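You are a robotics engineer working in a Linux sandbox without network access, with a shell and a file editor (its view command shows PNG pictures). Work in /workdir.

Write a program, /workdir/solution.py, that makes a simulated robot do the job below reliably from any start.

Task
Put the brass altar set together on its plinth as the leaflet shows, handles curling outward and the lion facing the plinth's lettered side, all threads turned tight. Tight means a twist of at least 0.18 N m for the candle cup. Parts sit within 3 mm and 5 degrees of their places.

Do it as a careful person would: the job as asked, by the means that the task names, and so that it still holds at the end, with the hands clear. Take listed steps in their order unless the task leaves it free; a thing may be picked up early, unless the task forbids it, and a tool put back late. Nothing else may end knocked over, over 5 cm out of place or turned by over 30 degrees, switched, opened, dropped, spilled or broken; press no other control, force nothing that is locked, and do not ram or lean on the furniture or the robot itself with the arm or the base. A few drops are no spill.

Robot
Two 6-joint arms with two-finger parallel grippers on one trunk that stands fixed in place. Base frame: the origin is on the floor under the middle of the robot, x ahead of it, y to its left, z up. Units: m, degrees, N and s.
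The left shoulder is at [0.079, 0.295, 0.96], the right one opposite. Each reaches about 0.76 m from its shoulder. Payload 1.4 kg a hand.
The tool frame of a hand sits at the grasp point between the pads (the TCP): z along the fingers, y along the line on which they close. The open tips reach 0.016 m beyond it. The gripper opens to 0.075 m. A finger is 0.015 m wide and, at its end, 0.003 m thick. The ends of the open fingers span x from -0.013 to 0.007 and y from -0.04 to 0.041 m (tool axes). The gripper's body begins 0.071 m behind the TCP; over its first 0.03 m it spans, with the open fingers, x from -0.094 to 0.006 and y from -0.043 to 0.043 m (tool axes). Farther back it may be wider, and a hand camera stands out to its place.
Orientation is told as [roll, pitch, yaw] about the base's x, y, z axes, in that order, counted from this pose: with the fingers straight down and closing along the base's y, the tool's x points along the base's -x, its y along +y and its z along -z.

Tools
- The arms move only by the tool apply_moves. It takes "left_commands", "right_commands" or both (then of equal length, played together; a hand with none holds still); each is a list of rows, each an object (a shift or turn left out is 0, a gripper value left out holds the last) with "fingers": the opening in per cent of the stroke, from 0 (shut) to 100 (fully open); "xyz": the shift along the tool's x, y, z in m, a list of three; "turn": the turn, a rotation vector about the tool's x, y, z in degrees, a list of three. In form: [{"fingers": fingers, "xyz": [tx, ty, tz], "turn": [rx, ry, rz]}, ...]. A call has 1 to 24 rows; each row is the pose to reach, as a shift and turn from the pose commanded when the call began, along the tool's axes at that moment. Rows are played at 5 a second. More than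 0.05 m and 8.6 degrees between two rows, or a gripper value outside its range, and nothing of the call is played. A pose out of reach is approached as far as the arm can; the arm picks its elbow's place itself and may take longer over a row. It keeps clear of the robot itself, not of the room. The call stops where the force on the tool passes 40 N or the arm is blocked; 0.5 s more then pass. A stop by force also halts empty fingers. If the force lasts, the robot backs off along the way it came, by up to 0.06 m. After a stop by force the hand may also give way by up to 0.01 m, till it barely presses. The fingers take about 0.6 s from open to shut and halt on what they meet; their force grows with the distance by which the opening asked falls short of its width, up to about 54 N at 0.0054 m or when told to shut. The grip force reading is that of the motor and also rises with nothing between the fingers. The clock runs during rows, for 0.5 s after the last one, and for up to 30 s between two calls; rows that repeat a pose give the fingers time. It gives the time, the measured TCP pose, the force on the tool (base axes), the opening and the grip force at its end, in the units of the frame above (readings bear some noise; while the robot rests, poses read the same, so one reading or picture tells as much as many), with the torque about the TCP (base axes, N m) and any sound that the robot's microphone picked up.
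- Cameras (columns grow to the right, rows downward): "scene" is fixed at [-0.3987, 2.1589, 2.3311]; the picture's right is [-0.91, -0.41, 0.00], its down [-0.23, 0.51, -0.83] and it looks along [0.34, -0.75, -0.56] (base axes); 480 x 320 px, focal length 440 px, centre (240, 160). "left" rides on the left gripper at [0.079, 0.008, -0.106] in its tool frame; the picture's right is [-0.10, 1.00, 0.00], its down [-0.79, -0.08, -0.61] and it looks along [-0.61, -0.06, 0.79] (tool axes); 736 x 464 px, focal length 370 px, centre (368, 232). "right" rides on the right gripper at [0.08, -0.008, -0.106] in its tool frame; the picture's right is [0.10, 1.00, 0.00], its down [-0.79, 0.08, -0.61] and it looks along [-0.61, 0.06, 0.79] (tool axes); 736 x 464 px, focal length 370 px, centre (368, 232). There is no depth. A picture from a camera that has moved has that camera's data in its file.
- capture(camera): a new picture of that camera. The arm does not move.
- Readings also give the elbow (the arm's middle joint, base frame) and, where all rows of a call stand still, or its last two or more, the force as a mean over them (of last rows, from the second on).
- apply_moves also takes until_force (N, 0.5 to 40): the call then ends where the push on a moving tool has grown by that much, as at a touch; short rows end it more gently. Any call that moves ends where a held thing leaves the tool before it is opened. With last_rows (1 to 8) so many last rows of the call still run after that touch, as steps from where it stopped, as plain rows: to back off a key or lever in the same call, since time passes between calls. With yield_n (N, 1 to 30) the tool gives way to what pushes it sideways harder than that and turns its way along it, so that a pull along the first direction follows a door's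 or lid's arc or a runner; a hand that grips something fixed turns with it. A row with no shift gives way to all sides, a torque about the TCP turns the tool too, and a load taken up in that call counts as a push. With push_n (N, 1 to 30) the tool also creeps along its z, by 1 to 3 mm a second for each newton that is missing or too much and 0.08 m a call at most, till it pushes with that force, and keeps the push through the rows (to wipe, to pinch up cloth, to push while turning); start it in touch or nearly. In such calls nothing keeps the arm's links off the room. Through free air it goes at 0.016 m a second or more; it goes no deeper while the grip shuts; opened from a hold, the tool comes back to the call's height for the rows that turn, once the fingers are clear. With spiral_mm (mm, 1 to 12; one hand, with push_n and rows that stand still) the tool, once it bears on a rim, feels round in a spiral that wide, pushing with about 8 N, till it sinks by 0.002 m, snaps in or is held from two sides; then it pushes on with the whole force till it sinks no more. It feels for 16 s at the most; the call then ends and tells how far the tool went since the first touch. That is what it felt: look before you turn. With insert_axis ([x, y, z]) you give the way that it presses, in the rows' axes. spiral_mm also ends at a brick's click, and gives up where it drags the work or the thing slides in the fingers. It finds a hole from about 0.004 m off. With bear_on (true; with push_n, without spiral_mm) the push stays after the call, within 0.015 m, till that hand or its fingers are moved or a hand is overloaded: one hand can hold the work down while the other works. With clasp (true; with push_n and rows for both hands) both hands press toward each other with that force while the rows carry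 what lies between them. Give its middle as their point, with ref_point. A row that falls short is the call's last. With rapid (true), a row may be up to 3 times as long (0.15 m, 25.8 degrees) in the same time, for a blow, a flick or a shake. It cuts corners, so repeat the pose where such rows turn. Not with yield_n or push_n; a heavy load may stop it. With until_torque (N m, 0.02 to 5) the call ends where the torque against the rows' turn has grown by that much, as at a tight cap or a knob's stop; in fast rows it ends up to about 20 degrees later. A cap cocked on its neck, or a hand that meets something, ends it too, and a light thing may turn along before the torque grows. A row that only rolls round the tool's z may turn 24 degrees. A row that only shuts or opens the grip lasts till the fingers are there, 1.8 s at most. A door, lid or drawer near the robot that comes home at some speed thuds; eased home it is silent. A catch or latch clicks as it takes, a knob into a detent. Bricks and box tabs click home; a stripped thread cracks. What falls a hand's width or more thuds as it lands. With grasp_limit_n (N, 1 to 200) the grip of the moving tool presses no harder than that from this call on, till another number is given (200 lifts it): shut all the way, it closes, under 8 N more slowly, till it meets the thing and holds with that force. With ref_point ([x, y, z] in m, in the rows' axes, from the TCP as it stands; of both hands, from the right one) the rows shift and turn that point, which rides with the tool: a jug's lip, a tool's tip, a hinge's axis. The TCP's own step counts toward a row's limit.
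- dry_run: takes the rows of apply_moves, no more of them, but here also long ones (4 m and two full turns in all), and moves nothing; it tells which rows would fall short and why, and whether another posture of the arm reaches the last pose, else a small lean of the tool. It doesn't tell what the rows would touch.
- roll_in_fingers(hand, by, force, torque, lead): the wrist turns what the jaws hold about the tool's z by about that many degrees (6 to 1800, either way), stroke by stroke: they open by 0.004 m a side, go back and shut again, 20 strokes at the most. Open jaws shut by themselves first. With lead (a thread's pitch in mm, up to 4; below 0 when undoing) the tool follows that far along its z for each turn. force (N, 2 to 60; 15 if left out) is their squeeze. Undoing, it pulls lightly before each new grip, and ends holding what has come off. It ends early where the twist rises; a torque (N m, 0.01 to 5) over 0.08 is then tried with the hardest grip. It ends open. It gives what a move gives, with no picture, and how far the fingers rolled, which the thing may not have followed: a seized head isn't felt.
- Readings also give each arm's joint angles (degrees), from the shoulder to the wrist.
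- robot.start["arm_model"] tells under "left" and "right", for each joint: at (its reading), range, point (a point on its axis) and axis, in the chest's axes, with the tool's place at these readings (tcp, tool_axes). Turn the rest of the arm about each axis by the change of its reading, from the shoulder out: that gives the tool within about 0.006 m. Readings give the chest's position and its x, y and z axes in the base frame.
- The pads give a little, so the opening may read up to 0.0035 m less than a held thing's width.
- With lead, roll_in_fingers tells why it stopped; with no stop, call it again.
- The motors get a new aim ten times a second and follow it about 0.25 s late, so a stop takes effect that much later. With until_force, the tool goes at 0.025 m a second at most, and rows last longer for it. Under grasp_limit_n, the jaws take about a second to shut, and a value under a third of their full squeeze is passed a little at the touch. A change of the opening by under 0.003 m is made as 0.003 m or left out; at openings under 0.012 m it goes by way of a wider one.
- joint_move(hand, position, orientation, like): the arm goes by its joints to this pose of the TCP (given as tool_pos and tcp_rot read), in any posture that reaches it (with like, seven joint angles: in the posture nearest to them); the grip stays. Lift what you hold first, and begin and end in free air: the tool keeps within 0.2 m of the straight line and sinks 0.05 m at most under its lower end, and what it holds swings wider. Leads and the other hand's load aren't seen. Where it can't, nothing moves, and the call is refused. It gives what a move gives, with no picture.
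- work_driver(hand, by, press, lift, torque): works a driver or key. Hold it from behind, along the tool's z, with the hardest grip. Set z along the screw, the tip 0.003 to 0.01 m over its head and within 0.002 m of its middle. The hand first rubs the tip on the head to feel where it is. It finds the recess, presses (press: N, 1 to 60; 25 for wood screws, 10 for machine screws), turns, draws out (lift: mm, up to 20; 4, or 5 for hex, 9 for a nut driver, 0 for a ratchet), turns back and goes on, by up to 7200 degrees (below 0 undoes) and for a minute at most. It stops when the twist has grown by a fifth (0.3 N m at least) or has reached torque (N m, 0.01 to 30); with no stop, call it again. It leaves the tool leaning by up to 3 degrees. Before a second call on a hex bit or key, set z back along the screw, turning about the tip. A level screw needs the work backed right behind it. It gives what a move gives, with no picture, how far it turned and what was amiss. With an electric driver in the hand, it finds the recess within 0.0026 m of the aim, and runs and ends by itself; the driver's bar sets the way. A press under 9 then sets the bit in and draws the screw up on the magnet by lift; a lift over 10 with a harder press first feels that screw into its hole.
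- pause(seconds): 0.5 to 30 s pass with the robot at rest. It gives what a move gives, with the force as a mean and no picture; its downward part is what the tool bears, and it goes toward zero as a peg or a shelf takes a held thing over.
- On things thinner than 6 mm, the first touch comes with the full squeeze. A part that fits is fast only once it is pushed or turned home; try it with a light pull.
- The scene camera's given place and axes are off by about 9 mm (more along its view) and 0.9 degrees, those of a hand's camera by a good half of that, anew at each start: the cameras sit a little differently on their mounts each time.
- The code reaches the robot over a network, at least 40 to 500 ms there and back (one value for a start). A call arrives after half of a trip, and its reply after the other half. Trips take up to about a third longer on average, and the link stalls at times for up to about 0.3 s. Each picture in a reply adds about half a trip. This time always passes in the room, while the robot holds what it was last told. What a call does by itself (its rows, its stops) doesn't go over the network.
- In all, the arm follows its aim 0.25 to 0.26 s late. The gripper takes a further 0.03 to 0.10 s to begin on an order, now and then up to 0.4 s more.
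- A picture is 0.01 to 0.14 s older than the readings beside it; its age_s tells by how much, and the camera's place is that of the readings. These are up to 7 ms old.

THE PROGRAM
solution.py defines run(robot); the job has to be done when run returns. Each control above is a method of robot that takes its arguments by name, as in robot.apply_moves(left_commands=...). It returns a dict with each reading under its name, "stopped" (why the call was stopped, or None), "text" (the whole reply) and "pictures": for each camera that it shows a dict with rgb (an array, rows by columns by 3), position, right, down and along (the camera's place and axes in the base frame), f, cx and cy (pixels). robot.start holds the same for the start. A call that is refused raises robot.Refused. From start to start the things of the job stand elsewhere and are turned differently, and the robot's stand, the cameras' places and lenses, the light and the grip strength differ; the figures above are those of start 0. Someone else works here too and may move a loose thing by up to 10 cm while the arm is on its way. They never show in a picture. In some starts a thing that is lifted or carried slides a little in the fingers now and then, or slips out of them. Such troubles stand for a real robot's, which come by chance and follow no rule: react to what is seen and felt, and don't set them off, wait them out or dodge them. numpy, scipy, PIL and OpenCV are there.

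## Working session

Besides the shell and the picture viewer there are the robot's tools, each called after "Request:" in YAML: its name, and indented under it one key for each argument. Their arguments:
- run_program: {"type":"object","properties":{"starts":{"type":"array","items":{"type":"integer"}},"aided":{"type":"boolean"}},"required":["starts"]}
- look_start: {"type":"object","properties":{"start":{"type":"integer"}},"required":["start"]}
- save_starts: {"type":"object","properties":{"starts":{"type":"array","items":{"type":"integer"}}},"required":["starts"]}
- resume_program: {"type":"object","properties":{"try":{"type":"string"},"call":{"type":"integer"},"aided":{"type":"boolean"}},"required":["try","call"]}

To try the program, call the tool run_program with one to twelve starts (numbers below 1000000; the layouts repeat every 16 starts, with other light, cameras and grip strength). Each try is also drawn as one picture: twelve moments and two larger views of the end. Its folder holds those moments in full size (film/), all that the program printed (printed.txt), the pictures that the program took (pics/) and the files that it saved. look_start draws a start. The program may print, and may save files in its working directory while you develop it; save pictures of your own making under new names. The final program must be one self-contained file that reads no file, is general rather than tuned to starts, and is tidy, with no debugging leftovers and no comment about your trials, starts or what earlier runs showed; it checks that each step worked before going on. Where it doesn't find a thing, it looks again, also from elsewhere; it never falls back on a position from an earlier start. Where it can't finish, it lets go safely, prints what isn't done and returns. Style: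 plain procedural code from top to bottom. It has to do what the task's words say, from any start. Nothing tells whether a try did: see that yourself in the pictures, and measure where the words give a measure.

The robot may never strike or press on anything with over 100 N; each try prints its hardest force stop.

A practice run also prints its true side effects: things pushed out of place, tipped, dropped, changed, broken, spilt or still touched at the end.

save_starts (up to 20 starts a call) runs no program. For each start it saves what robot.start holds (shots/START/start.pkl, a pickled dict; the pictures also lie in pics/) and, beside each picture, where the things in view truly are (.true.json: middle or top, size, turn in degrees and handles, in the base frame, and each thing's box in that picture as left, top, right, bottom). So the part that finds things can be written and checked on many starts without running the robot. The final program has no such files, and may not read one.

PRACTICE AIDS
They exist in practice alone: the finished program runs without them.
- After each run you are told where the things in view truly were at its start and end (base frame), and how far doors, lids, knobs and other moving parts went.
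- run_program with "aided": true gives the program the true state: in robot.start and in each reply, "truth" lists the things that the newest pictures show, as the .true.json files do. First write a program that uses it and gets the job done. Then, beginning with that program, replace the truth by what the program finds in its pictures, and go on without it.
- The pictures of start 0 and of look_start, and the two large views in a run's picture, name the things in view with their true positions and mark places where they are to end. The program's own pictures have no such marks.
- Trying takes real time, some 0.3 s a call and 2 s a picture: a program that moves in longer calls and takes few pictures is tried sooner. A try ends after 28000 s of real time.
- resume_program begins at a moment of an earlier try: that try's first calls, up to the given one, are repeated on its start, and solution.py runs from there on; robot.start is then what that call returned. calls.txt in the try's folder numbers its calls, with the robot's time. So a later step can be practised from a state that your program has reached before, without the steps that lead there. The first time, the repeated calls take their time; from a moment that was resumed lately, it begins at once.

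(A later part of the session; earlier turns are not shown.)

```bash
cd /workdir; cat dev/p4_vision.py dev/p5_motion.py
```

```text
# ---------------------------------------------------------------- pictures

TONES = np.float32([[0.35, 0.5, 0.15], [1, -1, 0], [0, 0.7, -0.7]]).T
# Polished metal takes on the colours of what it mirrors.
LOOKS = {"brass": ("brass", "copper"), "copper": ("brass", "copper", "wood"), "wood": ("wood",), "grey": ("grey",)}


def ramp(x, a, b):
    return np.clip((x - a) / (b - a), 0, 1)


def make_view(rgb, hand, readings):
    """A picture, with how much each pixel looks like each material. The grey gripper gives the white balance."""
    soft = cv2.GaussianBlur(rgb.astype(np.float32), (0, 0), 0.7) + 6
    red, yellow, light = np.log(soft[..., 0] / soft[..., 1]), np.log(soft[..., 1] / soft[..., 2]), soft[..., 1]
    gripper = np.s_[425:, 290:450]
    red, yellow = red - np.median(red[gripper]), yellow - np.median(yellow[gripper])
    hue, depth = np.degrees(np.arctan2(yellow, red)), np.hypot(red, yellow)
    gleam = ramp(light, 170, 225) * ramp(yellow, 0.04, 0.12)
    paints = dict(
        brass=np.maximum(ramp(hue, 36, 50) * ramp(hue, 135, 115) * ramp(yellow, 0.2, 0.32), gleam),
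        copper=ramp(hue, 18, 28) * ramp(hue, 58, 48) * ramp(depth, 0.36, 0.48),
        wood=ramp(hue, -40, -15) * ramp(red, 0.03, 0.13) * np.maximum(ramp(hue, 32, 22), ramp(hue, 55, 42) * ramp(depth, 0.5, 0.4)),
        grey=ramp(depth, 0.16, 0.08) * ramp(light, 170, 140),
        paper=ramp(light, 150, 190) * ramp(depth, 0.25, 0.15),
        green=ramp(red, -0.03, -0.12) * ramp(light, 190, 160))
    grain = np.median(np.linalg.norm(np.diff(cv2.blur(rgb[:400] @ TONES, (1, 3)), axis=1), axis=2))
    return dict(rgb=rgb, hand=hand, readings=readings, slack=np.zeros(6), lens=ARMS[hand]["lens"], faint=3 + 1.5 * grain,
                paints={k: np.uint8(255 * v) for k, v in paints.items()})


def look(hand):
    return make_view(STATE["robot"].capture(camera=hand)["pictures"][hand]["rgb"], hand, STATE["readings"])


def each(views):
    """Go through views with the arms set as they stood for each, and leave them as they stand now."""
    try:
        for view in views:
            q, opening = view["readings"][view["hand"]]
            stage({**view["readings"], view["hand"]: (q + np.degrees(view["slack"]), opening)})
            yield view
    finally:
        stage(STATE["readings"])


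def eye(view):
    return world(view["hand"] + " camera")


def paint_of(view, name):
    return np.max([view["paints"][paint] for paint in LOOKS[FRAMES[name]["model"]["paint"]]], 0) * np.float32(1 / 255)


def project(lens, points):
    return points[..., :2] / np.maximum(points[..., 2:], 1e-3) * lens[0] + lens[1:]


def pixels(view, points):
    return project(view["lens"], apply(inverse(eye(view)), points))


def in_picture(u):
    return (u > 4).all(-1) & (u < [731, 459]).all(-1)


def pixel_ray(lens, u):
    u = np.asarray(u, float)
    return unit(np.concatenate([(u - lens[1:]) / lens[0], np.ones(u.shape[:-1] + (1,))], -1))


def sample(image, u, kind=cv2.INTER_LINEAR):
    u = np.clip(u, -9000, 9000).astype(np.float32)
    return cv2.remap(image, u[..., 0], u[..., 1], kind, borderMode=cv2.BORDER_REPLICATE)


def cover(view, names, grow):
    """The pixels within the bodies' convex outlines, grown by some pixels."""
    mask = np.zeros(view["rgb"].shape[:2], np.uint8)
    for name in names:
        points = apply(inverse(eye(view)) @ world(name), FRAMES[name]["model"]["hull"])
        if (points[:, 2] > 0.02).sum() > 3:
            u = project(view["lens"], points[points[:, 2] > 0.02])
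            cv2.fillConvexPoly(mask, cv2.convexHull(np.int32(np.round(u))), 1)
    return cv2.dilate(mask, np.ones((2 * grow + 1,) * 2, np.uint8))


# ---------------------------------------------------------------- fitting shapes to pictures


def outline(view, name, spacing):
    """The visible edge points of a body: place on it, pixel, normal, and whether it is an outer edge."""
    model, lens, to_camera = FRAMES[name]["model"], view["lens"], inverse(eye(view))
    T = to_camera @ world(name)
    if not in_picture(project(lens, apply(T, model["hull"]))).any():
        return None
    origin = inverse(T)[:3, 3]
    facing1, facing2 = (np.einsum("ij,ij->i", model[n], origin - model["p"]) > 0 for n in ("n1", "n2"))
    i = np.nonzero((facing1 != facing2) | (model["crease"] & facing1))[0]
    q = apply(T, model["p"][i])
    u = project(lens, q)
    along = project(lens, q + model["piece"][i] @ T[:3, :3].T) - u
    length = np.linalg.norm(along, axis=1) * ((q[:, 2] > 0.03) & in_picture(u))
    if length.sum() < 10 * spacing:
        return None
    k = np.unique(np.searchsorted(np.cumsum(length), np.arange(0.5, length.sum(), spacing)))
    i, q, u, normal = i[k], q[k], u[k], unit(along[k])[:, ::-1] * [1, -1]
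    outward = (model["n1"][i] + model["n2"][i]) @ T[:3, :3].T
    normal *= np.sign(np.sum((project(lens, q + 1e-4 * outward) - u) * normal, 1, keepdims=True) + 1e-12)
    lifted = model["p"][i] + 0.25 * MM * unit(model["n1"][i] * facing1[i, None] + model["n2"][i] * facing2[i, None])
    seen, outer = ~blocked(model, lifted, origin, 0), facing1[i] != facing2[i]
    lifted, past = apply(T, lifted), pixel_ray(lens, u + 2.0 * normal) * 0.9
    for body in bodies():
        back, shape = inverse(to_camera @ world(body)), FRAMES[body]["model"]
        if body != name and seen.any():
            margin = 0.3 * MM if body in lineage(name) or name in lineage(body) else 1.2 * MM
            seen[seen] = ~blocked(shape, apply(back, lifted[seen]), back[:3, 3], margin)
        if shape["paint"] in LOOKS[model["paint"]] and (seen & outer).any():
            outer[seen & outer] = ~blocked(shape, apply(back, past[seen & outer]), back[:3, 3], 0)
    if seen.sum() < 6:
        return None
    return dict(p=model["p"][i[seen]], u=u[seen], normal=normal[seen], outer=outer[seen], depth=q[seen, 2])


def edge_candidates(view, name, line, reach):
    """Offsets and weights of the picture's edges along the normal of each outline point."""
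    s = np.arange(-reach - 2.5, reach + 2.6, 0.5)
    track = line["u"][:, None] + s[None, :, None] * line["normal"][:, None]
    side, rgb = 1.2 * line["normal"][:, None, ::-1] * [1, -1], view["rgb"].astype(np.float32)
    tone = sum(sample(rgb, track + k * side, cv2.INTER_CUBIC) for k in (-1, 0, 1)) @ TONES / 3
    slope = np.linalg.norm(tone[:, 5:-3] - tone[:, 3:-5], axis=2)
    a, b, c = slope[:, :-2], slope[:, 1:-1], slope[:, 2:]
    peak = (b > a) & (b >= c)
    paint = sample(paint_of(view, name), track)
    inside, beyond = np.maximum(paint[:, :-10], paint[:, 2:-8]), np.minimum(paint[:, 10:], paint[:, 8:-2])
    match = np.where(line["outer"][:, None], 0.06 + 0.94 * inside * (1 - beyond), 0.15 + 0.45 * inside * beyond)
    offset = s[5:-5] + 0.25 * (a - c) / np.minimum(a - 2 * b + c, -1e-6) * peak
    return offset, peak * match * b ** 3 / (b ** 3 + view["faint"] ** 3)


def pixel_motion(view, name, points, free):
    """How the pixels of a body's points move as the free frames are nudged (points x 2 x 6 for each frame)."""
    C, X = eye(view), apply(world(name), points)
    q = apply(inverse(C), X)
    G = np.stack([np.outer(1 / q[:, 2], C[:3, k]) - np.outer(q[:, k] / q[:, 2] ** 2, C[:3, 2]) for k in (0, 1)], 1)
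    blocks = []
    for frame in free:
        link = frame.removesuffix(" arm")
        moved = G * view["lens"][0] * ((link in lineage(name)) - (link in lineage(view["hand"] + " camera")))
        if link in SIDES:
            levers = joint_levers(link, ARMS[link]["links"], X)
            if frame != link:
                home = joint_frames(link, HOME + joint_errors(link))
                levers = levers - joint_levers(link, home, home[-1][:3, 3])
            blocks.append(moved @ levers)
        else:
            axes = world(FRAMES[frame]["parent"])[:3, :3]
            blocks += [moved @ axes, np.cross((X - world(frame)[:3, 3])[:, None], moved) @ axes]
    return np.concatenate(blocks, 2)


def nudge_all(free, x):
    for name, part in zip(free, x.reshape(-1, 6)):
        nudge(name, part)
    stage(STATE["readings"])


def seek(views, names, priors, scale=1.0, tries=600, rounds=7):
    """Move the frames in priors (name: covariance) till the bodies' outlines enclose their colours: wide and rough."""
    free, parts = list(priors), []
    for view in each(views):
        for name in names:
            line = outline(view, name, 6.0)
            if line and line["outer"].sum() > 3:
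                p, u, normal = (line[key][line["outer"]] for key in ("p", "u", "normal"))
                parts.append((paint_of(view, name), u, normal, pixel_motion(view, name, p, free).reshape(2 * len(p), -1)))
    if not parts:
        return
    cov, drift = block_diag(*priors.values()), np.concatenate([FRAMES[name]["drift"] for name in free])
    random, mean, info, cov = np.random.default_rng(0), 0 * drift, np.linalg.inv(cov), cov * scale ** 2
    motion = np.vstack([part[3] for part in parts])
    for _ in range(rounds):
        width = np.clip(0.5 * np.sqrt(np.mean(np.sum(motion @ cov * motion, 1))), 1.5, 8.0)
        x = mean + random.standard_normal((tries, len(mean))) @ np.linalg.cholesky(cov).T
        x[0] = mean
        score = -0.002 * np.sum((x + drift) @ info * (x + drift), 1)
        for paint, u, normal, m in parts:
            soft, at = cv2.GaussianBlur(paint, (0, 0), 0.6 * width), u + (x @ m.T).reshape(tries, -1, 2)
            score += (sample(soft, at - width * normal) - sample(soft, at + width * normal)).sum(1) * 2 / len(motion)
        best = x[np.argsort(-score)[:tries // 15]]
        mean, cov = best[:tries // 60].mean(0), 0.8 * np.cov(best.T) + 0.2 * cov
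    nudge_all(free, mean)


def fit(views, names, priors, widths=(3.0, 1.6, 0.9), slack=0.001):
    """Move the frames in priors till the bodies' edges lie on the pictures' edges.

    Each view may also correct its arm's joints by about slack degrees, and each outline may be a little bolder or
    leaner. Returns for each body the share of its outer edge points that were found, their number, and the share
    of all its edge points."""
    free, slacks = list(priors), np.radians(np.repeat(slack * np.ones(len(views)), 6))
    for width in widths:
        rows, bold = [], []
        for k, view in enumerate(each(views)):
            for name in names:
                line = outline(view, name, max(2.5, width))
                if line:
                    J = np.einsum("ij,ijk->ik", line["normal"], pixel_motion(view, name, line["p"], free + [view["hand"]]))
                    J = np.hstack([J[:, :-6], np.kron(np.eye(len(views))[k], J[:, -6:])])
                    offset, weight = edge_candidates(view, name, line, int(3 * width) + 1)
                    scale = MM * view["lens"][0] / line["depth"][:, None]
                    rows.append((J, offset, weight, line["outer"], scale, np.full(len(J), names.index(name))))
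                    bold.append((0.3 + 0.15 * scale) * line["outer"][:, None])
        if not rows:
            return {name: (0.0, 0, 0.0) for name in names}
        J, offset, weight, outer, scale, owner = (np.concatenate(column) for column in zip(*rows))
        J = np.hstack([J, block_diag(*bold)])
        info = np.linalg.inv(block_diag(*priors.values(), np.diag(slacks ** 2), np.eye(len(bold))))
        drift = np.concatenate([FRAMES[name]["drift"] for name in free] + [view["slack"] for view in views])
        drift, x = np.r_[drift, np.zeros(len(bold))], np.zeros(len(info))
        for _ in range(8):
            belief = weight * np.exp(-0.5 * ((offset - (J @ x)[:, None]) / width) ** 2)
            total = belief.sum(1)
            aim = (belief * offset).sum(1) / (total + 1e-9)
            trust = total / (total + 0.25) / ((1.5 * width) ** 2 + 2 * scale[:, 0] ** 2)
            x = np.linalg.solve(J.T @ (J * trust[:, None]) + info, J.T @ (trust * aim) - info @ drift)
        for view, part in zip(views, x[6 * len(free):-len(bold)].reshape(-1, 6)):
            view["slack"] = view["slack"] + part
        nudge_all(free, x[:6 * len(free)])
    miss = np.abs(offset - (J @ x)[:, None])
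    hit = (weight * (miss < np.maximum(1.3, 0.7 * scale))).max(1) > np.where(outer, 0.3, 0.2)
    return {name: (hit[outer & (owner == k)].sum() / (np.sum(outer & (owner == k)) + 3), np.sum(outer & (owner == k)),
                   hit[owner == k].sum() / (np.sum(owner == k) + 3)) for k, name in enumerate(names)}

# ---------------------------------------------------------------- clearance


def hand_spheres(opening):
    """Centres, radii and wanted extra room of spheres that fill a hand, in its tool frame."""
    levels, spheres = np.array(FINGER), []
    for z in (14.7, 10, 4, -3, -12, -23, -36, -50):
        back, front, inner, outer = (np.interp(z, levels[:, 0], levels[:, k]) for k in range(1, 5))
        r = (outer - inner) / 2
        for x in np.linspace(back + r - 1, front - r + 1, min(6, int((front - back) / max(4, 2.2 * r)) + 1)):
            spheres += [(x, k * (opening / MM / 2 + inner + r), z, r, (14.7 - z) / 20) for k in (-1, 1)]
    wide = max(30, opening / MM / 2 + 12)
    spheres += [(x, y, -76, 19, 5) for x in np.linspace(-78, -8, 4) for y in np.linspace(-wide, wide, 5)]
    spheres += [(-44, 0, z, 32, 6) for z in (-105, -135, -166)] + [(x, 0, -125, 9, 5) for x in (0, 16, 32, 48, 64)]
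    spheres += [(85, 0, -118, 24, 4)]
    spheres = np.array(spheres) * MM
    return spheres[:, :3], spheres[:, 3], spheres[:, 4]


def coarse_skin(kind, spacing=0.009):
    skin = MODELS[kind]["skin"]
    return skin[np.unique(np.floor(skin / spacing), axis=0, return_index=True)[1]]


def arm_spheres(hand, q, opening, load=None):
    """World centres (poses x spheres x 3) and padded radii for an arm, its hand and points that it carries."""
    frames = joint_frames(hand, q)
    centres, radii, extra = hand_spheres(opening)
    links = [apply(frames[1], [(0, 0, z) for z in (0.12, 0.19, 0.264)]),
             apply(frames[2], [(x, 0, 0.06) for x in np.linspace(0.03, 0.245, 6)]),
             apply(frames[3], [(0.04, 0, 0.03), (0.074, 0, 0.045)]), apply(frames[4], [(0, 0, 0)])]
    load = np.zeros((0, 3)) if load is None else load
    points = np.concatenate(links + [apply(frames[-1], np.vstack([centres, load]))], 1)
    return points, np.r_[np.full(12, 0.048), radii + extra, np.full(len(load), 1.5 * MM)]


def carried(hand):
    name = held(hand)
    return name and apply(FRAMES[name]["rel"], coarse_skin(FRAMES[name]["kind"]))


def room_from_things(points, radii, names, furniture=True):
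    """How far each sphere is from the table, the robot's trunk and the named things, up to a few centimetres."""
    room = np.maximum(points[..., 0] - 0.15, points[..., 2] - STATE["chest"][2, 3] + 0.05) - radii
    room = np.minimum(room, np.hypot(points[..., 0], points[..., 1]) - 0.1 - radii)
    room = np.minimum(room, points[..., 2] - table_height() - radii) if furniture else np.ones(room.shape)
    radii = np.broadcast_to(radii, room.shape)
    for name in names:
        model, W = FRAMES[name]["model"], world(name)
        middle, size = apply(W, (model["low"] + model["high"]) / 2), np.linalg.norm(model["high"] - model["low"]) / 2
        near = np.sum((points - middle) ** 2, -1) < (size + radii + 0.03) ** 2
        if near.any():
            room[near] = np.minimum(room[near], model_distance(model, apply(inverse(W), points[near])) - radii[near])
    return room


def room_between(points, radii, other_points, other_radii):
    room = np.full(points.shape[:-1], 1.0)
    near = ((points > other_points.min(0) - 0.12) & (points < other_points.max(0) + 0.12)).all(-1)
    if near.any():
        d, k = cKDTree(other_points).query(points[near], 6)
        room[near] = (d - other_radii[k]).min(1) - np.broadcast_to(radii, room.shape)[near]
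    return room


def clearance(hand, q, opening, load=None, skip=(), mind_other=True):
    """The least room round an arm for each row of joint angles."""
    points, radii = arm_spheres(hand, q, opening, load)
    room = room_from_things(points, radii, [name for name in obstacles() if name not in skip]).min(1)
    lens = apply(joint_frames(hand, q)[-1], [(0.085, 0, -0.118), (0, 0, 0)])
    room = np.minimum(room, np.linalg.norm(lens[:, :, None] - points[:, None, :9], axis=3).min((1, 2)) - 0.075)
    if load is not None:
        room = np.minimum(room, inside_table(points[:, -len(load):].mean(1)))
    if mind_other:
        there, sizes = arm_spheres(other(hand), joints(other(hand))[None], ARMS[other(hand)]["opening"],
                                   carried(other(hand)))
        room = np.minimum(room, room_between(points, radii, there[0], sizes).min(1) - 0.004)
    return room


# ---------------------------------------------------------------- moves


def play(hand, poses, **options):
    """Lead the tool through the poses; returns why it was stopped, or None.

    Rows count from the last command, which the soft joints miss; each call makes up a share of that miss."""
    aims = joint_frames(hand, solve_joints(hand, np.array(poses))[0] - joint_errors(hand))[-1]
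    aims = list(inverse(ARMS[hand]["offset"]) @ aims)
    while aims:
        now = read_pose(STATE["reply"], hand)
        now = now @ from_twist(0.35 * to_twist(inverse(now) @ ARMS[hand].pop("aimed", now)))
        aims = [T for A, B in zip([now] + aims, aims) for T in between(A, B, 0.048, 8.4)]
        count = len(aims) % 24 or 24
        twists = [to_twist(inverse(now) @ T) for T in aims[:count]]
        rows = [dict(xyz=x[:3].tolist(), turn=np.degrees(x[3:]).tolist()) for x in twists]
        take_readings(STATE["robot"].apply_moves(**{hand + "_commands": rows}, **options))
        if STATE["reply"]["stopped"]:
            trace("stopped", STATE["reply"]["stopped"][:70])  # DEV
            return STATE["reply"]["stopped"]
        ARMS[hand]["aimed"], aims = aims[count - 1], aims[count:]
    return None


def between(A, B, step=0.02, angle=6.0):
    """Poses along the straight way from A to B."""
    distance, degrees = gap(A, B)
    x, count = to_twist(inverse(A) @ B), int(max(distance / step, degrees / angle)) + 1
    return [A @ from_twist(x * (k + 1) / count) for k in range(count)]


def glide(hand, goal, step=0.02, **options):
    """A straight move that has to get through."""
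    stopped = play(hand, between(joint_frames(hand, joints(hand))[-1], goal, step), **options)
    if stopped:
        raise Setback("the %s arm was stopped: %s" % (hand, stopped))


def settle(hand, goal, tolerance, tries=5, **options):
    """Repeat small moves until the joints' friction has let the tool come close to the goal."""
    for _ in range(tries):
        distance, degrees = gap(world(hand), goal)
        if distance < tolerance and degrees < 1.0:
            return
        glide(hand, goal, 0.01, **options)


def joint_path(hand, corners, step):
    """Joint angles along straight lines in joint space, a row's length apart."""
    path = []
    for a, b in zip(corners, corners[1:]):
        q = a + np.linspace(0, 1, 81)[:, None] * (b - a)
        T = joint_frames(hand, q)[-1]
        cosine = (np.sum(T[1:, :3, :3] * T[:-1, :3, :3], (1, 2)) - 1) / 2
        rows = np.r_[0, np.cumsum(np.maximum(np.linalg.norm(np.diff(T[:, :3, 3], axis=0), axis=1) / step,
                                             np.degrees(np.arccos(np.clip(cosine, -1, 1))) / 7.5))]
        share = np.interp(np.linspace(0, rows[-1], int(rows[-1]) + 2)[1:], rows, np.linspace(0, 1, 81))
        path += list(a + share[:, None] * (b - a))


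def find_path(hand, goal, step):
    """Corners of a free way to the goal's joint angles: direct, or over higher and nearer postures."""
    start, random, load, opening = joints(hand), np.random.default_rng(0), carried(hand), ARMS[hand]["opening"]
    ends = joint_frames(hand, np.array([start, goal]))[-1]
    ends_room = clearance(hand, np.array([start, goal]), opening, load)
    ways = [[start, goal]]
    for k in range(260):
        size = 0.25 + k / 130
        lifts = [np.minimum(random.uniform(0, 0.11) * size, 0.25) * UP
                 - random.uniform(0, 0.06) * size * unit((T - shoulder(hand))[:3, 3] * [1, 1, 0]) for T in ends]
        vias = [solve_joints(hand, shift(*lift) @ T)[0] for lift, T in zip(lifts, ends)]
        if k % 3 == 2:
            vias.insert(1, np.mean(vias, 0) + size * random.normal([0, -12, 5, 0, 0, 0], [8, 8, 10, 12, 10, 15]))
        ways.append([start] + [np.clip(q, LIMITS[:, 0] + 4, LIMITS[:, 1] - 4) for q in vias] + [goal])
    best = (-1.0, None)
    for corners in ways:
        path = joint_path(hand, corners, step / 2)
        away = np.linalg.norm(joint_frames(hand, path)[-1][:, None, :3, 3] - ends[:, :3, 3], axis=2)
        spare = (clearance(hand, path, opening, load) - np.minimum((ends_room + 0.3 * away).min(1), 0.025)).min()
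        if spare > -0.002:
            return corners
        best = max(best, (spare, corners), key=lambda way: way[0])
    if best[0] < -0.012:
        raise Setback("no free way for the %s arm" % hand)
    return best[1]


def travel(hand, goal):
    """Go to a tool pose through free air."""
    step = 0.025 if held(hand) else 0.04
    path = joint_path(hand, find_path(hand, solve_joints(hand, goal)[0], step), step)
    stopped = play(hand, joint_frames(hand, path)[-1])
    if stopped:
        raise Setback("the %s arm was stopped on its way: %s" % (hand, stopped))


def park(hand):
    """Draw an arm back beside the trunk."""
    rest = shoulder(hand) @ shift(0.13, 0.2 * SIDES[hand], 0.06) @ leaning(30 * SIDES[hand], 0)
    if gap(world(hand), rest)[0] > 0.02:
        travel(hand, rest)


def move_fingers(hand, opening, **options):
    rows = [dict(fingers=float(np.clip(100 * opening / STROKE, 0, 100)))]
    take_readings(STATE["robot"].apply_moves(**{hand + "_commands": rows}, **options))
```

```bash
cd /workdir; cat dev/p6_scene.py
```

```text
# ---------------------------------------------------------------- finding the furniture

CELL = 0.004
CELLS = np.stack(np.meshgrid(np.arange(0.16, 0.96, CELL), np.arange(-0.8, 0.8, CELL), indexing="ij"), -1)
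JOINT_SPREAD = np.eye(6) * np.radians(1.3) ** 2
ARM_SPREAD = np.diag(np.radians([0.7, 0.3, 0.3, 4, 3, 4]) ** 2)
MOUNT_SPREAD = spread(6, 4, 6, 0.5, 0.5, 0.5)
ON_TABLE = spread(15, 15, 0.02, 0.02, 0.02, 5)
PLINTH = ["plinth", "rings"]


def table_map(views, paint, height, bias=0.0):
    """How much each cell of a level plane over the table looks like a material, over all views that show it."""
    points, total, count = np.dstack([CELLS, np.full(CELLS.shape[:2], table_height() + height)]), 0.0, 0.3
    for view in each(views):
        u = pixels(view, points)
        seen = in_picture(u) * (1.0 - sample(cover(view, own_parts(view["hand"]), 4), u))
        total, count = total + seen * (sample(view["paints"][paint], u) / 255 - bias), count + seen
    return np.float32(total / count)


def match_boxes(chart, boxes, yaws, allowed=True):
    """The pose on the table where boxes (x0, x1, y0, y1, weight) gather the highest weighted mean from a map."""
    span = np.arange(-0.24, 0.241, CELL)
    best = (-np.inf, None)
    for yaw in yaws:
        x, y, _ = apply(turn("z", -yaw), np.stack(np.meshgrid(span, span, [0], indexing="ij"), -1)[:, :, 0]).T / MM
        masks = [((x > x0) & (x < x1) & (y > y0) & (y < y1), weight) for x0, x1, y0, y1, weight in boxes]
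        score = cv2.filter2D(chart, -1, sum(weight * mask.T / mask.sum() for mask, weight in masks),
                             borderType=cv2.BORDER_CONSTANT) - 1 + allowed
        at = CELLS.reshape(-1, 2)[score.argmax()]
        best = max(best, (score.max(), shift(*at) @ turn("z", yaw)), key=lambda match: match[0])
    return best


def sight_plinth(views):
    """Pairs of a view and the plinth's pose in it, without trusting the views to agree.

    The rings tell the lettered side from the back."""
    boxes = [(-175, 175, -55, 55, 1.3), (-195, 195, -75, 75, -0.6)]
    rough, sightings = match_boxes(table_map(views, "wood", PLINTH_TOP * MM), boxes, range(-180, 0, 4))[1], ([], [])
    priors, near = {"plinth": spread(8, 8, 14, 2, 2, 2)}, np.linalg.norm(CELLS - rough[:2, 3], axis=2) < 0.07
    for view in views:
        chart = table_map([view], "wood", PLINTH_TOP * MM, 0.35)
        T = match_boxes(chart, boxes[:1], heading(rough[:, 0]) + np.arange(-10, 11, 2), near)[1]
        for k in (0, 1):
            put("plinth", world("table") @ T @ turn("z", 180 * k), "table")
            for scale in (1, 0.3):
                seek([view], PLINTH, priors, scale)
            found = fit([view], PLINTH, priors)
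            trace("  sight", view["hand"], k, np.array(list(found.values())).ravel())  # DEV
            if found["plinth"][0] > 0.75 and found["rings"][0] > 0.45 and min(f[1] for f in found.values()) > 28:
                sightings[k].append((view, world("plinth")))
    return max(sightings, key=len)


def find_plinth(views, priors):
    """Find the plinth; the frames in priors are corrected along. Returns the views that show it well."""
    sightings = [pair for hand in SIDES for pair in sight_plinth([view for view in views if view["hand"] == hand])]
    good, priors = [view for view, _ in sightings], {**priors, "plinth": ON_TABLE * 4}
    if len({view["hand"] for view in good}) < 2:
        raise Setback("the plinth is not seen by both hands")
    seen = np.mean([T for _, T in sightings], 0)
    put("plinth", shift(*seen[:2, 3], table_height()) @ turn("z", heading(seen[:, 0])), "table")
    for view, (_, seen) in zip(each(good), sightings):
        hand = view["hand"]
        view["slack"] = np.radians(solve_joints(hand, world("plinth") @ inverse(seen) @ world(hand))[0] - joints(hand))
    stage(STATE["readings"])
    for slack in (2.0, 1.0, 0.5, 0.3):
        found = fit(good, PLINTH, priors, (2.5, 1.6), slack)
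    trace("plinth", len(good), np.array(list(found.values())).ravel())  # DEV
    if agreement(found) < 0.5:
        raise Setback("the views of the plinth do not agree")
    return good


def find_furniture(views):
    """The table's top, the leaflet and the block that is screwed to the table."""
    green = cv2.morphologyEx(np.uint8(table_map(views, "green", 0) > 0.6), cv2.MORPH_OPEN, np.ones((7, 7), np.uint8))
    patches = cv2.findContours(green, cv2.RETR_EXTERNAL, cv2.CHAIN_APPROX_SIMPLE)[0]
    rim = np.vstack([patch for patch in patches if cv2.contourArea(patch) * CELL ** 2 > 0.02])
    STATE["top"] = CELLS[tuple(cv2.convexHull(rim)[:, 0, ::-1].T)]
    card = [(-97, -60, -210, 210, 1.5), (-130, -101, -210, 210, -1), (-97, -70, -250, 250, -0.5)]
    bar = [(-45, 45, -15, 15, 1.6), (-55, 55, -32, 32, -1.4)]
    free = (np.abs((CELLS - world("plinth")[:2, 3]) @ world("plinth")[:2, :2]) > [0.19, 0.075]).any(-1)
    for kind, height, boxes in (("leaflet", 0, card), ("block", 0.018, bar)):
        chart = table_map(views, MODELS[kind]["paint"], height) * free
        score, T = match_boxes(chart, boxes, range(-176, 181, 4))
        trace(kind, score, T[:2, 3], heading(T[:, 0]))  # DEV
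        if score > 0.25:
            add_frame(kind, "table", T, kind)


def inside_table(points):
    """How far points lie within the table's edge."""
    return -polygon_distance(STATE["top"], points[..., 0], points[..., 1])


# ---------------------------------------------------------------- finding the parts


def missing():
    return [name for name in PARTS if name not in FRAMES]


def support_along(origin, ray, height):
    """Where a ray comes to a height over what lies under it: the plinth or the table."""
    for level in (PLINTH_TOP * MM, 0):
        point = origin + ray * (table_height() + level + height - origin[2]) / min(ray[2], -0.05)
        if level == 0 or (np.abs(apply(inverse(world("plinth")), point)[:2]) < [0.175, 0.055]).all():
            return point - height * UP


def hidden_in(view):
    return cover(view, [name for name in bodies() if name not in ("plinth", "leaflet")], 2)


def blobs(view, paint, hidden):
    """The pixels of each patch of a material that no known thing accounts for."""
    mask = cv2.morphologyEx(np.uint8(view["paints"][paint] > 128), cv2.MORPH_CLOSE, np.ones((3, 3), np.uint8))
    mask = cv2.morphologyEx(mask & (1 - hidden), cv2.MORPH_OPEN, np.ones((3, 3), np.uint8))
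    count, labels, stats, _ = cv2.connectedComponentsWithStats(mask)
    return [np.argwhere(labels == k)[:, ::-1] for k in range(1, count) if stats[k, 4] > 150]


def likenesses(view, blob, hidden, kind):
    """For each way that a kind of part can lie: how well its silhouette can match a blob, and its pose then."""
    model, C, middle, found = MODELS[kind], eye(view), blob.mean(0), []
    ray = C[:3, :3] @ pixel_ray(view["lens"], middle)
    for rest in model["rests"]:
        height = apply(rest, model["centre"])[2]
        foot = support_along(C[:3, 3], ray, height)
        cell = 0.004 * view["lens"][0] / apply(inverse(C), foot + height * UP)[2]
        if cell < 1.5 or inside_table(foot[None])[0] < -0.015:
            continue
        outline_area = cv2.contourArea(cv2.convexHull(np.float32(pixels(view, apply(shift(*foot) @ rest, model["hull"])))))
        if not 0.45 < cv2.contourArea(cv2.convexHull(np.float32(blob))) / outline_area < 1.7:
            continue
        size, grid = 48, middle + cell * (np.stack(np.mgrid[:48, :48], -1) - 23.5)
        shown = (sample(hidden, grid) == 0) & in_picture(grid)
        poses = shift(*foot) @ headings(kind, rest)
        u = project(view["lens"], apply(inverse(C) @ poses, model["skin"][::1 + len(model["skin"]) // 1500]))

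        def raster(points):
            k = np.clip((points - middle) / cell + size / 2, 0, size - 1).astype(int)
            filled = np.zeros((len(points), size, size), bool)
            filled[np.arange(len(points))[:, None], k[..., 0], k[..., 1]] = True
            return filled & shown
        wanted = raster(blob[None])
        filled = raster(u).reshape(len(u), -1)
        offset = middle - filled @ grid.reshape(-1, 2) / (filled.sum(1)[:, None] + 1e-6)
        filled = raster(u + offset[:, None])
        overlap = (filled & wanted).sum((1, 2)) / ((filled | wanted).sum((1, 2)) + 10)
        k = overlap.argmax()
        ray_to_centre = C[:3, :3] @ pixel_ray(view["lens"], middle + offset[k])
        unusual = lean(rest) > 1 and height > min(apply(R, model["centre"])[2] for R in model["rests"]) + 0.5 * MM
        T = shift(*support_along(C[:3, 3], ray_to_centre, height) - foot) @ poses[k]
        found.append((overlap[k] - 0.08 * unusual, kind, T))
    return found


def overlap_depth(kind, T, names):
    """How deep a part at a pose would stick in the named things."""
    return -room_from_things(apply(T, MODELS[kind]["skin"][::3]), 0.0, names, furniture=False).min()


def best_fit(views, name, poses, cov, slack=0.3):
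    """Fit a part from each of several poses and leave it at the best. Returns what fit does for it."""
    results, parent = [], FRAMES[name]["parent"]
    for T in poses:
        put(name, T, parent)
        seek(views, [name], {name: cov}, tries=300, rounds=5)
        found = fit([dict(view) for view in views], [name], {name: cov}, slack=slack)[name]
        results.append((found[0] + found[2], found, world(name)))
    _, found, T = max(results, key=lambda result: result[0])
    put(name, T, parent)
    return found


def settle_heading(views, name):
    """Tell the front of the lid and of the censer from their other sides."""
    turns = {"lid": np.arange(0, 360, 30), "censer": np.array([0, 180])}.get(name)
    if turns is not None:
        best_fit(views, name, world(name) @ turn("z", turns), spread(1.5, 1.5, 1.5, 0.5, 0.5, 8))


def guesses_from(views):
    """Kinds and poses of missing parts that would account for patches in the views, the likeliest first."""
    guesses, wanted = [], {PARTS[name] for name in missing()}
    for view in each(views):
        hidden = hidden_in(view)
        for paint in ("brass", "copper"):
            kinds = [kind for kind in FOLDS if MODELS[kind]["paint"] == paint and kind in wanted]
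            for blob in blobs(view, paint, hidden) if kinds else []:
                found = [like for kind in kinds for like in likenesses(view, blob, hidden, kind)]
                guesses += [like for like in found if like[0] > max(0.45, max(like[0] for like in found) - 0.12)]
    return sorted(guesses, key=lambda guess: -guess[0])


def alike(kind, A, B):
    centre = MODELS[kind]["centre"]
    turns = np.sum((A @ symmetries(kind))[:, :3, :3] * B[:3, :3], (1, 2))
    return np.linalg.norm(apply(A, centre) - apply(B, centre)) < 0.025 and turns.max() > 1 + 2 * np.cos(np.radians(25))


def vacant(kind, T):
    """Whether a part could lie there, for all that is known."""
    centre = apply(T, MODELS[kind]["centre"])
    others = [apply(world(name), FRAMES[name]["model"]["centre"]) for name in PARTS if name in FRAMES]
    return overlap_depth(kind, T, obstacles()) < 0.005 and all(np.linalg.norm(c - centre) > 0.02 for c in others)


def identify(views):
    """Look in the views for the parts whose place is not known, and add those that are found."""
    before = None
    while missing() and missing() != before:
        before, tried, results = missing(), [], []
        for overlap, kind, T in guesses_from(views):
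            rivals = [score for score, _, P in results if np.linalg.norm((P - T)[:3, 3]) < 0.03]
            if any(k == kind and alike(kind, T, P) for k, P in tried) or not vacant(kind, T) \
                    or max(rivals, default=0) > overlap + 1.75:
                continue
            tried.append((kind, T))
            add_frame("guess", "table", np.eye(4), kind)
            share, count, inner = best_fit(views, "guess", [T], spread(6, 6, 2, 2, 2, 8))
            trace("  try", kind, overlap, lean(T), T[:2, 3], share, count, inner)  # DEV
            if share > 0.5 and count > 25:
                results.append((share + inner + overlap, kind, world("guess")))
            del FRAMES["guess"]
        for score, kind, T in sorted(results, key=lambda result: -result[0]):
            name = next((name for name in missing() if PARTS[name] == kind), None)
            if name and vacant(kind, T) and score > max(result[0] for result in results) - 0.6:
                add_frame(name, "table", inverse(world("table")) @ T, kind)
                settle_heading(views, name)


def lay_down(name):
    """Take a part to lie exactly in its nearest rest pose on the table, if it is close to that."""
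    T, model = world(name), FRAMES[name]["model"]
    rest = max(model["rests"], key=lambda rest: (symmetries(PARTS[name])[:, :3, :3] @ rest[2, :3] @ T[2, :3]).max())
    down = max(symmetries(PARTS[name])[:, :3, :3] @ rest[2, :3], key=lambda down: down @ T[2, :3])
    centre, height = apply(T, model["centre"]), table_height() + apply(rest, model["centre"])[2]
    if down @ T[2, :3] > np.cos(np.radians(12)) and abs(centre[2] - height) < 0.008:
        R = Rotation.align_vectors([UP], [T[:3, :3] @ down])[0].as_matrix() @ T[:3, :3]
        put(name, pose(R, np.r_[centre[:2], height] - R @ model["centre"]), "table")


def known():
    return [name for name in PARTS if name in FRAMES]


def agreement(found):
    """The share of all outer edge points that a fit found."""
    return sum(share * count for share, count, _ in found.values()) / (sum(f[1] for f in found.values()) + 20)


def lock_on(view, names):
    """Correct one view's joint angles until the named things lie where it shows them; tells whether they do."""
    hand, results = view["hand"], []
    errors = FRAMES[hand]["drift"]
    for scale in (0.05, 0.5, 1.0):
        trial = dict(view, slack=view["slack"] * (scale < 0.1))
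        seek([trial], names, {hand: JOINT_SPREAD}, scale)
        trial["slack"], FRAMES[hand]["drift"] = trial["slack"] + FRAMES[hand]["drift"] - errors, errors
        results.append((agreement(fit([trial], names, {}, slack=1.0)), trial["slack"]))
        if results[-1][0] > 0.75:
            break
    share, view["slack"] = max(results, key=lambda result: result[0])
    trace("  lock", hand, share, np.degrees(view["slack"]))  # DEV
    view["slack"] = view["slack"] * (share > 0.5)
    return share > 0.5


def calibrate(views):
    """Find the cameras' mounts, the joints' errors, the furniture and the parts from a round of views."""
    for hand in SIDES:
        own, mount = [view for view in views if view["hand"] == hand], {hand + " camera": MOUNT_SPREAD}
        seek(own[:3], own_parts(hand)[:2], mount)
        fit(own, own_parts(hand)[:2], mount)
    add_frame("plinth", "table", np.eye(4), "plinth")
    add_frame("rings", "plinth", np.eye(4), "rings")
    priors = {"left arm": ARM_SPREAD, "right arm": ARM_SPREAD, "table": spread(0.01, 0.01, 15, 0.01, 0.01, 0.01)}
    good = find_plinth(views, priors)
    find_furniture(views)
    for last in (False, False, True):
        identify(views if last else good)
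        for name in known():
            lay_down(name)
        free = {**priors, "plinth": ON_TABLE, **{name: spread(15, 15, 0.4, 0.7, 0.7, 5) for name in known()}}
        fit(good, known() + PLINTH, free, (4.0, 2.5, 1.6), 0.3)
        good = good if last else [view for view in views if lock_on(view, known() + PLINTH)]
        found = fit(good, known() + PLINTH, free, (1.6, 0.9), 0.3)
        trace("calibrated", len(good), joint_errors("left"), joint_errors("right"), np.array([f[0] for f in found.values()]))  # DEV
        for name in known():
            if not last and (found[name][0] < 0.85 or found[name][1] < 60):
                del FRAMES[name]
    find_furniture(views)
    for name in obstacles():
        put(name, world(name), FRAMES[name]["parent"])


# ---------------------------------------------------------------- looking round

# Where a hand looks from: ahead of and outward from its shoulder, and the azimuth and tilt of its fingers.
LOOKOUTS = [(0.17, 0.17, 10, 0), (0.33, 0.17, 10, 22), (0.34, -0.05, 0, 22),
            (0.18, -0.05, 0, 0), (0.18, -0.24, -10, 2), (0.33, -0.25, -10, 22)]


def look_round(hand, attempt=0):
    """Views of the table from one hand; each attempt takes them from somewhat different places."""
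    side, random, views = SIDES[hand], np.random.default_rng(attempt), []
    park(other(hand))
    for x, y, azimuth, tilt in LOOKOUTS + min(attempt, 2) * random.uniform(-1, 1, (6, 4)) * [0.025, 0.05, 12, 5]:
        goal = shoulder(hand) @ shift(x, side * y, 0.04) @ leaning(side * azimuth, tilt)
        q, margin = solve_joints(hand, goal)
        if margin > 0 and clearance(hand, q[None], ARMS[hand]["opening"], carried(hand))[0] > 0.015:
            travel(hand, goal)
            views.append(look(hand))
    return views
```

```bash
cd /workdir; cat dev/p7_plan.py
```

```text
# ---------------------------------------------------------------- grasps and plans

BACK_OFF = 0.055
REGRASP_COST, HANDOVER_COST = 1.0, 1.6
CUP_WIDTH = 0.0295


def about_axis(step=15, span=360):
    return turn("z", np.arange(0, span, step))


# For each kind of part, in mm: the point between the pads, frames whose y the fingers may close along, the width
# there, the places (x, z) on the pads that may take it, and a cost for grips that hold less well.
SIDEWAYS = turn("z", np.array([90, 270]))
GRIPS = {
    "censer": [((0, 0, 88), about_axis(), 57, [(0, 7)], 0)],
    "ash cup": [((0, 0, 40), np.eye(4), 58, [(0, 12), (3.5, 14)], 0), ((0, 0, 18), np.eye(4), 45, [(0, 7)], 0.1)],
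    "handle": [((-6.3, 0, 52), SIDEWAYS, 6.3, [(0, 7), (0, 12), (4, 14)], 0.05),
               ((-3.2, 0, 39), turn("y", -20.5) @ SIDEWAYS, 6.1, [(0, 7), (0, 12), (4, 14)], 0.1),
               ((0.1, 0, 23), SIDEWAYS, 7.2, [(0, 7), (0, 12), (4, 14)], 0.1),
               ((-6, 0, 56), about_axis(180), 14, [(0, 8)], 0), ((-1, 0, 32), about_axis(180), 14, [(0, 8)], 0.05),
               ((8, 0, 78), about_axis(180), 15, [(0, 9)], 0.2),
               ((15.6, 0, 77.2), turn("x", 90) @ about_axis(30), 11.2, [(0, 12), (4, 14)], 0.6)],
    "lid": [((0, -2, 53), SIDEWAYS, 20, [(0, 5)], 0), ((0, 0, 9.5), about_axis(), 58, [(2.5, 11.5)], 0.1)],
    "candlestick": [((0, 0, 83), about_axis(span=90), 15.6, [(0, 7)], 0), ((0, 0, 102), about_axis(span=90), 24, [(0, 7)], 0.45),
                    ((0, 0, 57), about_axis(span=90), 25, [(0, 7)], 0.25)],
    "drip pan": [((0, 0, 10), np.eye(4), 23.8, [(0, 11), (3, 13)], 0), ((0, 0, 6.5), np.eye(4), 72, [(0, 9)], 1.0)],
    "candle cup": [((0, 0, 25), np.eye(4), 29.5, [(0, 7), (2, 11)], 0), ((0, 0, 18.5), turn("x", 90), 37, [(0, 8)], 0.6)],
}


def opening_for(width):
    return min(STROKE, width + (0.016 if width > 0.01 else 0.009))


def grasps_of(kind):
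    """Tool poses in a part's frame at which the hand clears it, with their widths and costs."""
    model, grasps = MODELS[kind], []
    if "grasps" in model:
        return model["grasps"]
    for centre, frames, width, spots, cost in GRIPS[kind]:
        for x, z in spots:
            T = combine(shift(*np.array(centre) * MM), frames, turn("y", np.arange(0, 181, 10)), about_axis(180),
                        shift(-x * MM, 0, -z * MM))
            clear = np.ones(len(T), bool)
            for opening, back, least in ((width * MM, 0, -1.6), *((opening_for(width * MM), b, 0.8) for b in (0, 0.012, 0.03))):
                points, radii, extra = hand_spheres(opening)
                room = model_distance(model, apply(T @ shift(z=-back), points).reshape(-1, 3)).reshape(len(T), -1) - radii
                clear &= (room - 0.5 * extra * (least > 0)).min(1) > least * MM
            grasps += [(grasp, width * MM, cost + 0.04 * max(0, z - 10)) for grasp in T[clear]]
    model["grasps"] = [np.array(column) for column in zip(*grasps)]
    return model["grasps"]


def stance_costs(hand, tools, widths, name, lift):
    """What it costs a hand to come to each of the tool poses from behind, and to leave it upward."""
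    costs = np.full(len(tools), np.inf)
    index = np.nonzero(solve_joints(hand, tools)[1] > 3)[0]
    T = tools[index]
    q, margin = solve_joints(hand, np.stack([T, T @ shift(z=-0.02), T @ shift(z=-BACK_OFF), shift(z=lift) @ T], 1))
    for width in np.unique(widths[index]):
        chosen = np.nonzero((widths[index] == width) & (margin.min(1) > 3))[0]
        for k in np.array_split(chosen, len(chosen) // 300 + 1) if len(chosen) else []:
            room = clearance(hand, q[k].reshape(-1, 6), opening_for(width), None, [name], False).reshape(-1, 4).min(1)
            cost = 1.5 * np.exp((3 - margin[k].min(1)) / 5) + 1.5 * np.exp(-np.maximum(room, -0.002) / 0.0015)
            costs[index[k]] = np.where(room > -0.0005, cost, np.inf)
    return costs


def station_costs(name, poses, grasps, lift, top=None):
    """The cost of holding a part at each pose, for each of its like turns, each hand and each grasp."""
    tools, widths, costs = grasps
    like = symmetries(PARTS[name])
    result = np.full((len(poses), len(like), 2, len(tools)), np.inf)
    T = like[:, None] @ tools
    usable = np.nonzero(apply(poses[0] @ T, [(0.085, 0, -0.118), (-0.044, 0, -0.15)])[..., 2].min(-1) > table_height() + 0.025)
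    T = (poses[:, None] @ T[usable]).reshape(-1, 4, 4)
    for side, hand in enumerate(SIDES):
        cost = stance_costs(hand, T, np.tile(widths[usable[1]], len(poses)), name, lift)
        result[:, usable[0], side, usable[1]] = cost.reshape(len(poses), -1) + costs[usable[1]]
    return result.reshape(len(poses), len(like), -1)


def free_spots(name, count=9):
    """Roomy places on the table, within easy reach, to put a part down on."""
    model = MODELS[PARTS[name]]
    radius = np.linalg.norm((model["hull"] - model["centre"])[:, :None if lean(world(name)) > 30 else 2], axis=1).max()
    spots = np.c_[CELLS[::4, ::4].reshape(-1, 2), np.full(CELLS[::4, ::4, 0].size, table_height())]
    spots = spots[(inside_table(spots) > radius + 0.025) & (np.abs(spots[:, 1]) < 0.52)]
    skins = np.vstack([apply(world(body), FRAMES[body]["model"]["skin"][::2]) for body in obstacles() if body != name])
    room = cKDTree(skins[:, :2]).query(spots[:, :2])[0] - radius
    reach = np.array([np.linalg.norm(spots[:, :2] - shoulder(hand)[:2, 3], axis=1) for hand in SIDES])
    worth = np.minimum(room, 0.05) - 0.35 * np.abs(reach.min(0) - 0.4) - 0.08 * reach.max(0)
    chosen = []
    for k in np.argsort(-worth):
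        if len(chosen) < count and room[k] > 0.012 and all(np.linalg.norm(spots[k] - spot) > 0.08 for spot in chosen):
            chosen.append(spots[k])
    return chosen


def nearest_rest(name):
    like, up = symmetries(PARTS[name])[:, :3, :3], world(name)[2, :3]
    return max(MODELS[PARTS[name]]["rests"], key=lambda rest: (like @ rest[2, :3] @ up).max())


def with_regrasps(ends, table):
    """Least costs between each grip and the ends by way of putting the part down and taking it anew, and where."""
    costs = ends
    for _ in range(3):
        through = table + REGRASP_COST + (table + costs).min(1, keepdims=True)
        costs = np.minimum(ends, through.min(0))
    return through.min(0), through.argmin(0)


def meeting(name, grips):
    """A pose in the air at which the left and the right hand can both hold a part by these (grasp, width)."""
    a, b = grips[0][0][:3, 2], grips[1][0][:3, 2]
    y = unit(b - a)
    x = unit(np.cross(y, grips[0][0][:3, :2] @ [1, 0.37]))
    middle = pose(np.array([x, y, np.cross(x, y)]).T, (grips[0][0] + grips[1][0])[:3, 3] / 2)
    places = shift(*np.meshgrid([0.36, 0.43, 0.5], [-0.15, 0, 0.12], table_height() + np.array([0.13, 0.19, 0.25])))
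    places = places.reshape(-1, 4, 4)
    poses = combine(places[inside_table(places[:, :3, 3]) > 0.05], turn("y", np.arange(0, 360, 20)), inverse(middle))
    costs = 2 * (apply(poses, middle[None, :3, 3])[:, 0, 2] - table_height())
    for hand, (grasp, width) in zip(SIDES, grips):
        k = np.isfinite(costs)
        costs[k] += stance_costs(hand, poses[k] @ grasp, np.full(k.sum(), width), name, 0.01)
    for k in np.argsort(costs)[:6]:
        arms = [arm_spheres(hand, solve_joints(hand, poses[k] @ grasp)[0][None], opening_for(width))
                for hand, (grasp, width) in zip(SIDES, grips)]
        room = room_from_things(apply(poses[k], coarse_skin(PARTS[name])), 0.0, [b for b in obstacles() if b != name]).min()
        if costs[k] < 1.5 and room > 0.025 and room_between(*arms[0], arms[1][0][0], arms[1][1]).min() > 0:
            return poses[k]
    return None


def best_handover(name, grasps, before, after, bound):
    """The cheapest way to pass a part between the hands: giver's grip, taker's grip and grasp, and the part's pose."""
    tools, widths, _ = grasps
    count, like = len(tools), symmetries(PARTS[name])[::1 + FOLDS[PARTS[name]] // 12]
    total = before[:, None] + after + HANDOVER_COST
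    total[:count, :count] = total[count:, count:] = np.inf
    givers, takers = np.nonzero(total < bound)
    tried = 0
    for k in np.argsort(total[givers, takers])[:6000]:
        giver, taker = givers[k] % count, takers[k] % count
        turned = like @ tools[taker]
        turned = turned[turned[:, :3, 2] @ tools[giver][:3, 2] < 0.3]
        if not len(turned):
            continue
        (mine, r, e), (theirs, s, f) = (hand_spheres(opening_for(widths[n])) for n in (giver, taker))
        apart = np.linalg.norm(apply(turned, theirs)[:, :, None] - apply(tools[giver], mine), axis=3)
        room = (apart - (r + e) - (s + f)[:, None]).min((1, 2))
        if room.max() > 0.004:
            grips = [(tools[giver], widths[giver]), (turned[room.argmax()], widths[taker])]
            T, tried = meeting(name, grips if givers[k] < count else grips[::-1]), tried + 1
            if T is not None:
                return givers[k], takers[k], grips[1][0], T
            if tried > 60:
                break
    return None


def goal_of(name):
    return world(PLACES[name][0]) @ PLACES[name][1]


def taking_costs(name):
    """The cost of each grip on a part as it lies; grips that have failed cost more."""
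    costs = station_costs(name, world(name)[None], grasps_of(PARTS[name]), 0.025)[0]
    tools = grasps_of(PARTS[name])[0]
    for failed, hand, grasp in STATE["failures"]:
        near = (np.abs(tools - grasp)[:, :3, 3].max(1) < 0.012) & (np.abs(tools - grasp)[:, :3, :3].max((1, 2)) < 0.4)
        costs = costs + 0.4 * (failed == name) * np.concatenate([near & (side == hand) for side in SIDES])
    return costs


def plan(name, start=None):
    """The first move of the cheapest way to bring a part to its place: who takes it how, and where to.

    With start, the costs of taking it, the first move only sets it down at a better spot."""
    kind, holder, like, aside = PARTS[name], FRAMES[name]["parent"], symmetries(PARTS[name]), start is not None
    grasps = grasps_of(kind)
    if holder in SIDES:
        extra = (inverse(FRAMES[name]["rel"]), ARMS[holder]["width"], 0.0)
        grasps = [np.concatenate([column, [value]]) for column, value in zip(grasps, extra)]
        start = np.full((1, 2 * len(grasps[0])), np.inf)
        start[0, len(grasps[0]) * (1 + (holder == "right")) - 1] = 0
    elif not aside:
        start = taking_costs(name)
    count = len(grasps[0])
    goal = station_costs(name, goal_of(name)[None], grasps, PLACES[name][2] + 0.02)[0]
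    goal = goal + np.tile(0.3 * np.abs(lean(grasps[0]) - 145) / 45, 2)
    ends, handover, through = goal.min(0), None, np.full(2 * count, np.inf)
    if aside or (start.min(0) + ends).min() > REGRASP_COST + 0.4:
        rests = [rest for rest in MODELS[kind]["rests"] if lean(rest) < 1 and kind != "handle" or rest is nearest_rest(name)]
        poses = [combine(shift(*np.transpose(free_spots(name))), headings(kind, rest, 20)) for rest in rests]
        stations = np.concatenate([station_costs(name, some, grasps, 0.025) for some in poses])
        poses, table = np.concatenate(poses), stations.min(1)
        through, spot = with_regrasps(ends, table)
        before, after = np.minimum(start.min(0), with_regrasps(start.min(0), table)[0]), np.minimum(ends, through)
        handover = best_handover(name, grasps, before, after, (start.min(0) + (through if aside else after)).min())
        if handover:
            ends = np.where(np.arange(2 * count) == handover[0], HANDOVER_COST + after[handover[1]], np.inf)
            through, spot = with_regrasps(ends, table)
    ends = ends + (np.inf if aside else 0)
    total = start.min(0) + np.minimum(ends, through)
    n = total.argmin()
    turned = like[start[:, n].argmin()]
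    move = dict(cost=total[n], grip=grip_of(grasps, n, turned))
    if through[n] < ends[n]:
        return dict(move, to="table", pose=poses[spot[n]] @ like[stations[spot[n], :, n].argmin()] @ inverse(turned))
    if handover:
        taker = dict(grip_of(grasps, handover[1], turned), grasp=turned @ handover[2])
        return dict(move, to="other hand", pose=handover[3] @ inverse(turned), taker=taker)
    return dict(move, to="place", pose=goal_of(name) @ like[goal[:, n].argmin()] @ inverse(turned))


def grip_of(grasps, n, turned):
    side, k = divmod(n, len(grasps[0]))
    return dict(hand=list(SIDES)[side], grasp=turned @ grasps[0][k], width=grasps[1][k], listed=grasps[0][k])


def plan_ahead(name, earlier):
    """A move that fetches a part which the earlier parts, once in place, would put out of reach; or None."""
    if apply(inverse(world("plinth")), world(name)[:3, 3])[1] < -0.06:
        return None
    now, poses = taking_costs(name), {}
    for part in PLACES:
        parent, rel, _ = PLACES[part]
        poses[part] = world(part) if seated(part) else poses.get(parent, world("plinth")) @ rel
    for part in earlier:
        add_frame("planned " + part, None, poses[part], PARTS[part])
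    move = plan(name, now) if taking_costs(name).min() > now.min() + 0.7 else None
    for part in earlier:
        del FRAMES["planned " + part]
    return move if move and np.isfinite(move["cost"]) else None


def seated(name):
    return name in FRAMES and FRAMES[name]["parent"] == PLACES[name][0]


def pair_off():
    """Of two like loose parts, the one farther along the plinth's x goes to the place on that side."""
    for first in [name for name in PARTS if name.endswith("1")]:
        second = first[:-1] + "2"
        if all(name in FRAMES and FRAMES[name]["parent"] == "table" for name in (first, second)):
            if (inverse(world("plinth")) @ (world(first) - world(second)))[0, 3] < 0:
                FRAMES[first], FRAMES[second] = FRAMES[second], FRAMES[first]


def best_stroke(name):
    """A hand and its poses, from a cup's foot, along the longest clockwise stroke that it can make on that cup."""
    best, foot = (-np.inf, None, None), shift(*goal_of(name)[:3, 3])
    for hand in SIDES:
        azimuths = heading((foot - shoulder(hand))[:3, 3]) + np.arange(128, -129, -4)
        for tilt in range(0, 81, 10):
            tools = shift(z=0.0275) @ leaning(azimuths, tilt) @ shift(z=-0.007)
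            q, margin = solve_joints(hand, foot @ tools)
            free = (margin > 7) & (clearance(hand, q, opening_for(CUP_WIDTH), None, [name], False) > 0.002)
            for first, last in np.nonzero(np.diff(np.r_[0, free, 0]))[0].reshape(-1, 2):
                worth = min(4 * (last - first), 190) - 0.5 * tilt
                best = max(best, (worth, hand, tools[first:last]), key=lambda stroke: stroke[0])
    return best[1:]


def watching_pose(hand, target, tools):
    """Where a hand's camera sees a target point well, across the other hand's view and clear of its tool poses."""
    worker, lens = other(hand), FRAMES[hand + " camera"]["rel"][:3, 3]
    there, sizes = arm_spheres(worker, solve_joints(worker, tools)[0], STROKE, carried(worker))
    there, sizes = there.reshape(-1, 3), np.tile(sizes, len(tools))
    turns = leaning(*np.meshgrid(np.arange(0, 360, 15), np.arange(0, 91, 15), np.arange(-90, 91, 30)))
    poses = combine(shift(*target), turns, pose(p=-lens - np.outer([0.21, 0.25, 0.3, 0.36], [-0.36, 0, 0.93])))
    q, margin = solve_joints(hand, poses)
    poses, q = poses[margin > 10], q[margin > 10]
    rays = apply(poses, lens[None])[:, 0] - target
    costs = 1.2 * (unit(rays) @ unit(apply(tools[0], FRAMES[worker + " camera"]["rel"][:3, 3]) - target)) ** 2
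    costs += 4 * np.linalg.norm(rays, axis=1) + 1.5 * np.maximum(0.45 - unit(rays)[:, 2], 0)
    sight = target + unit(rays)[:, None] * np.arange(0.04, 0.2, 0.01)[:, None]
    room = np.minimum(room_from_things(sight, 0.0, [name for name in obstacles() if name not in PLINTH], False),
                      room_between(sight, 0.0, there[:len(there) // len(tools)], sizes))
    costs += 1.2 * ramp(room.min(1), 0.02, -0.005)
    for k in np.argsort(costs)[:400]:
        points, radii = arm_spheres(hand, q[k][None], ARMS[hand]["opening"])
        if room_between(points, radii, there, sizes).min() > 0.02 \
                and clearance(hand, q[k][None], ARMS[hand]["opening"], mind_other=False)[0] > 0.02:
            trace("  watch", costs[k], np.linalg.norm(rays[k]), unit(rays[k]), room[k].min())  # DEV
            return poses[k]
    return None
```

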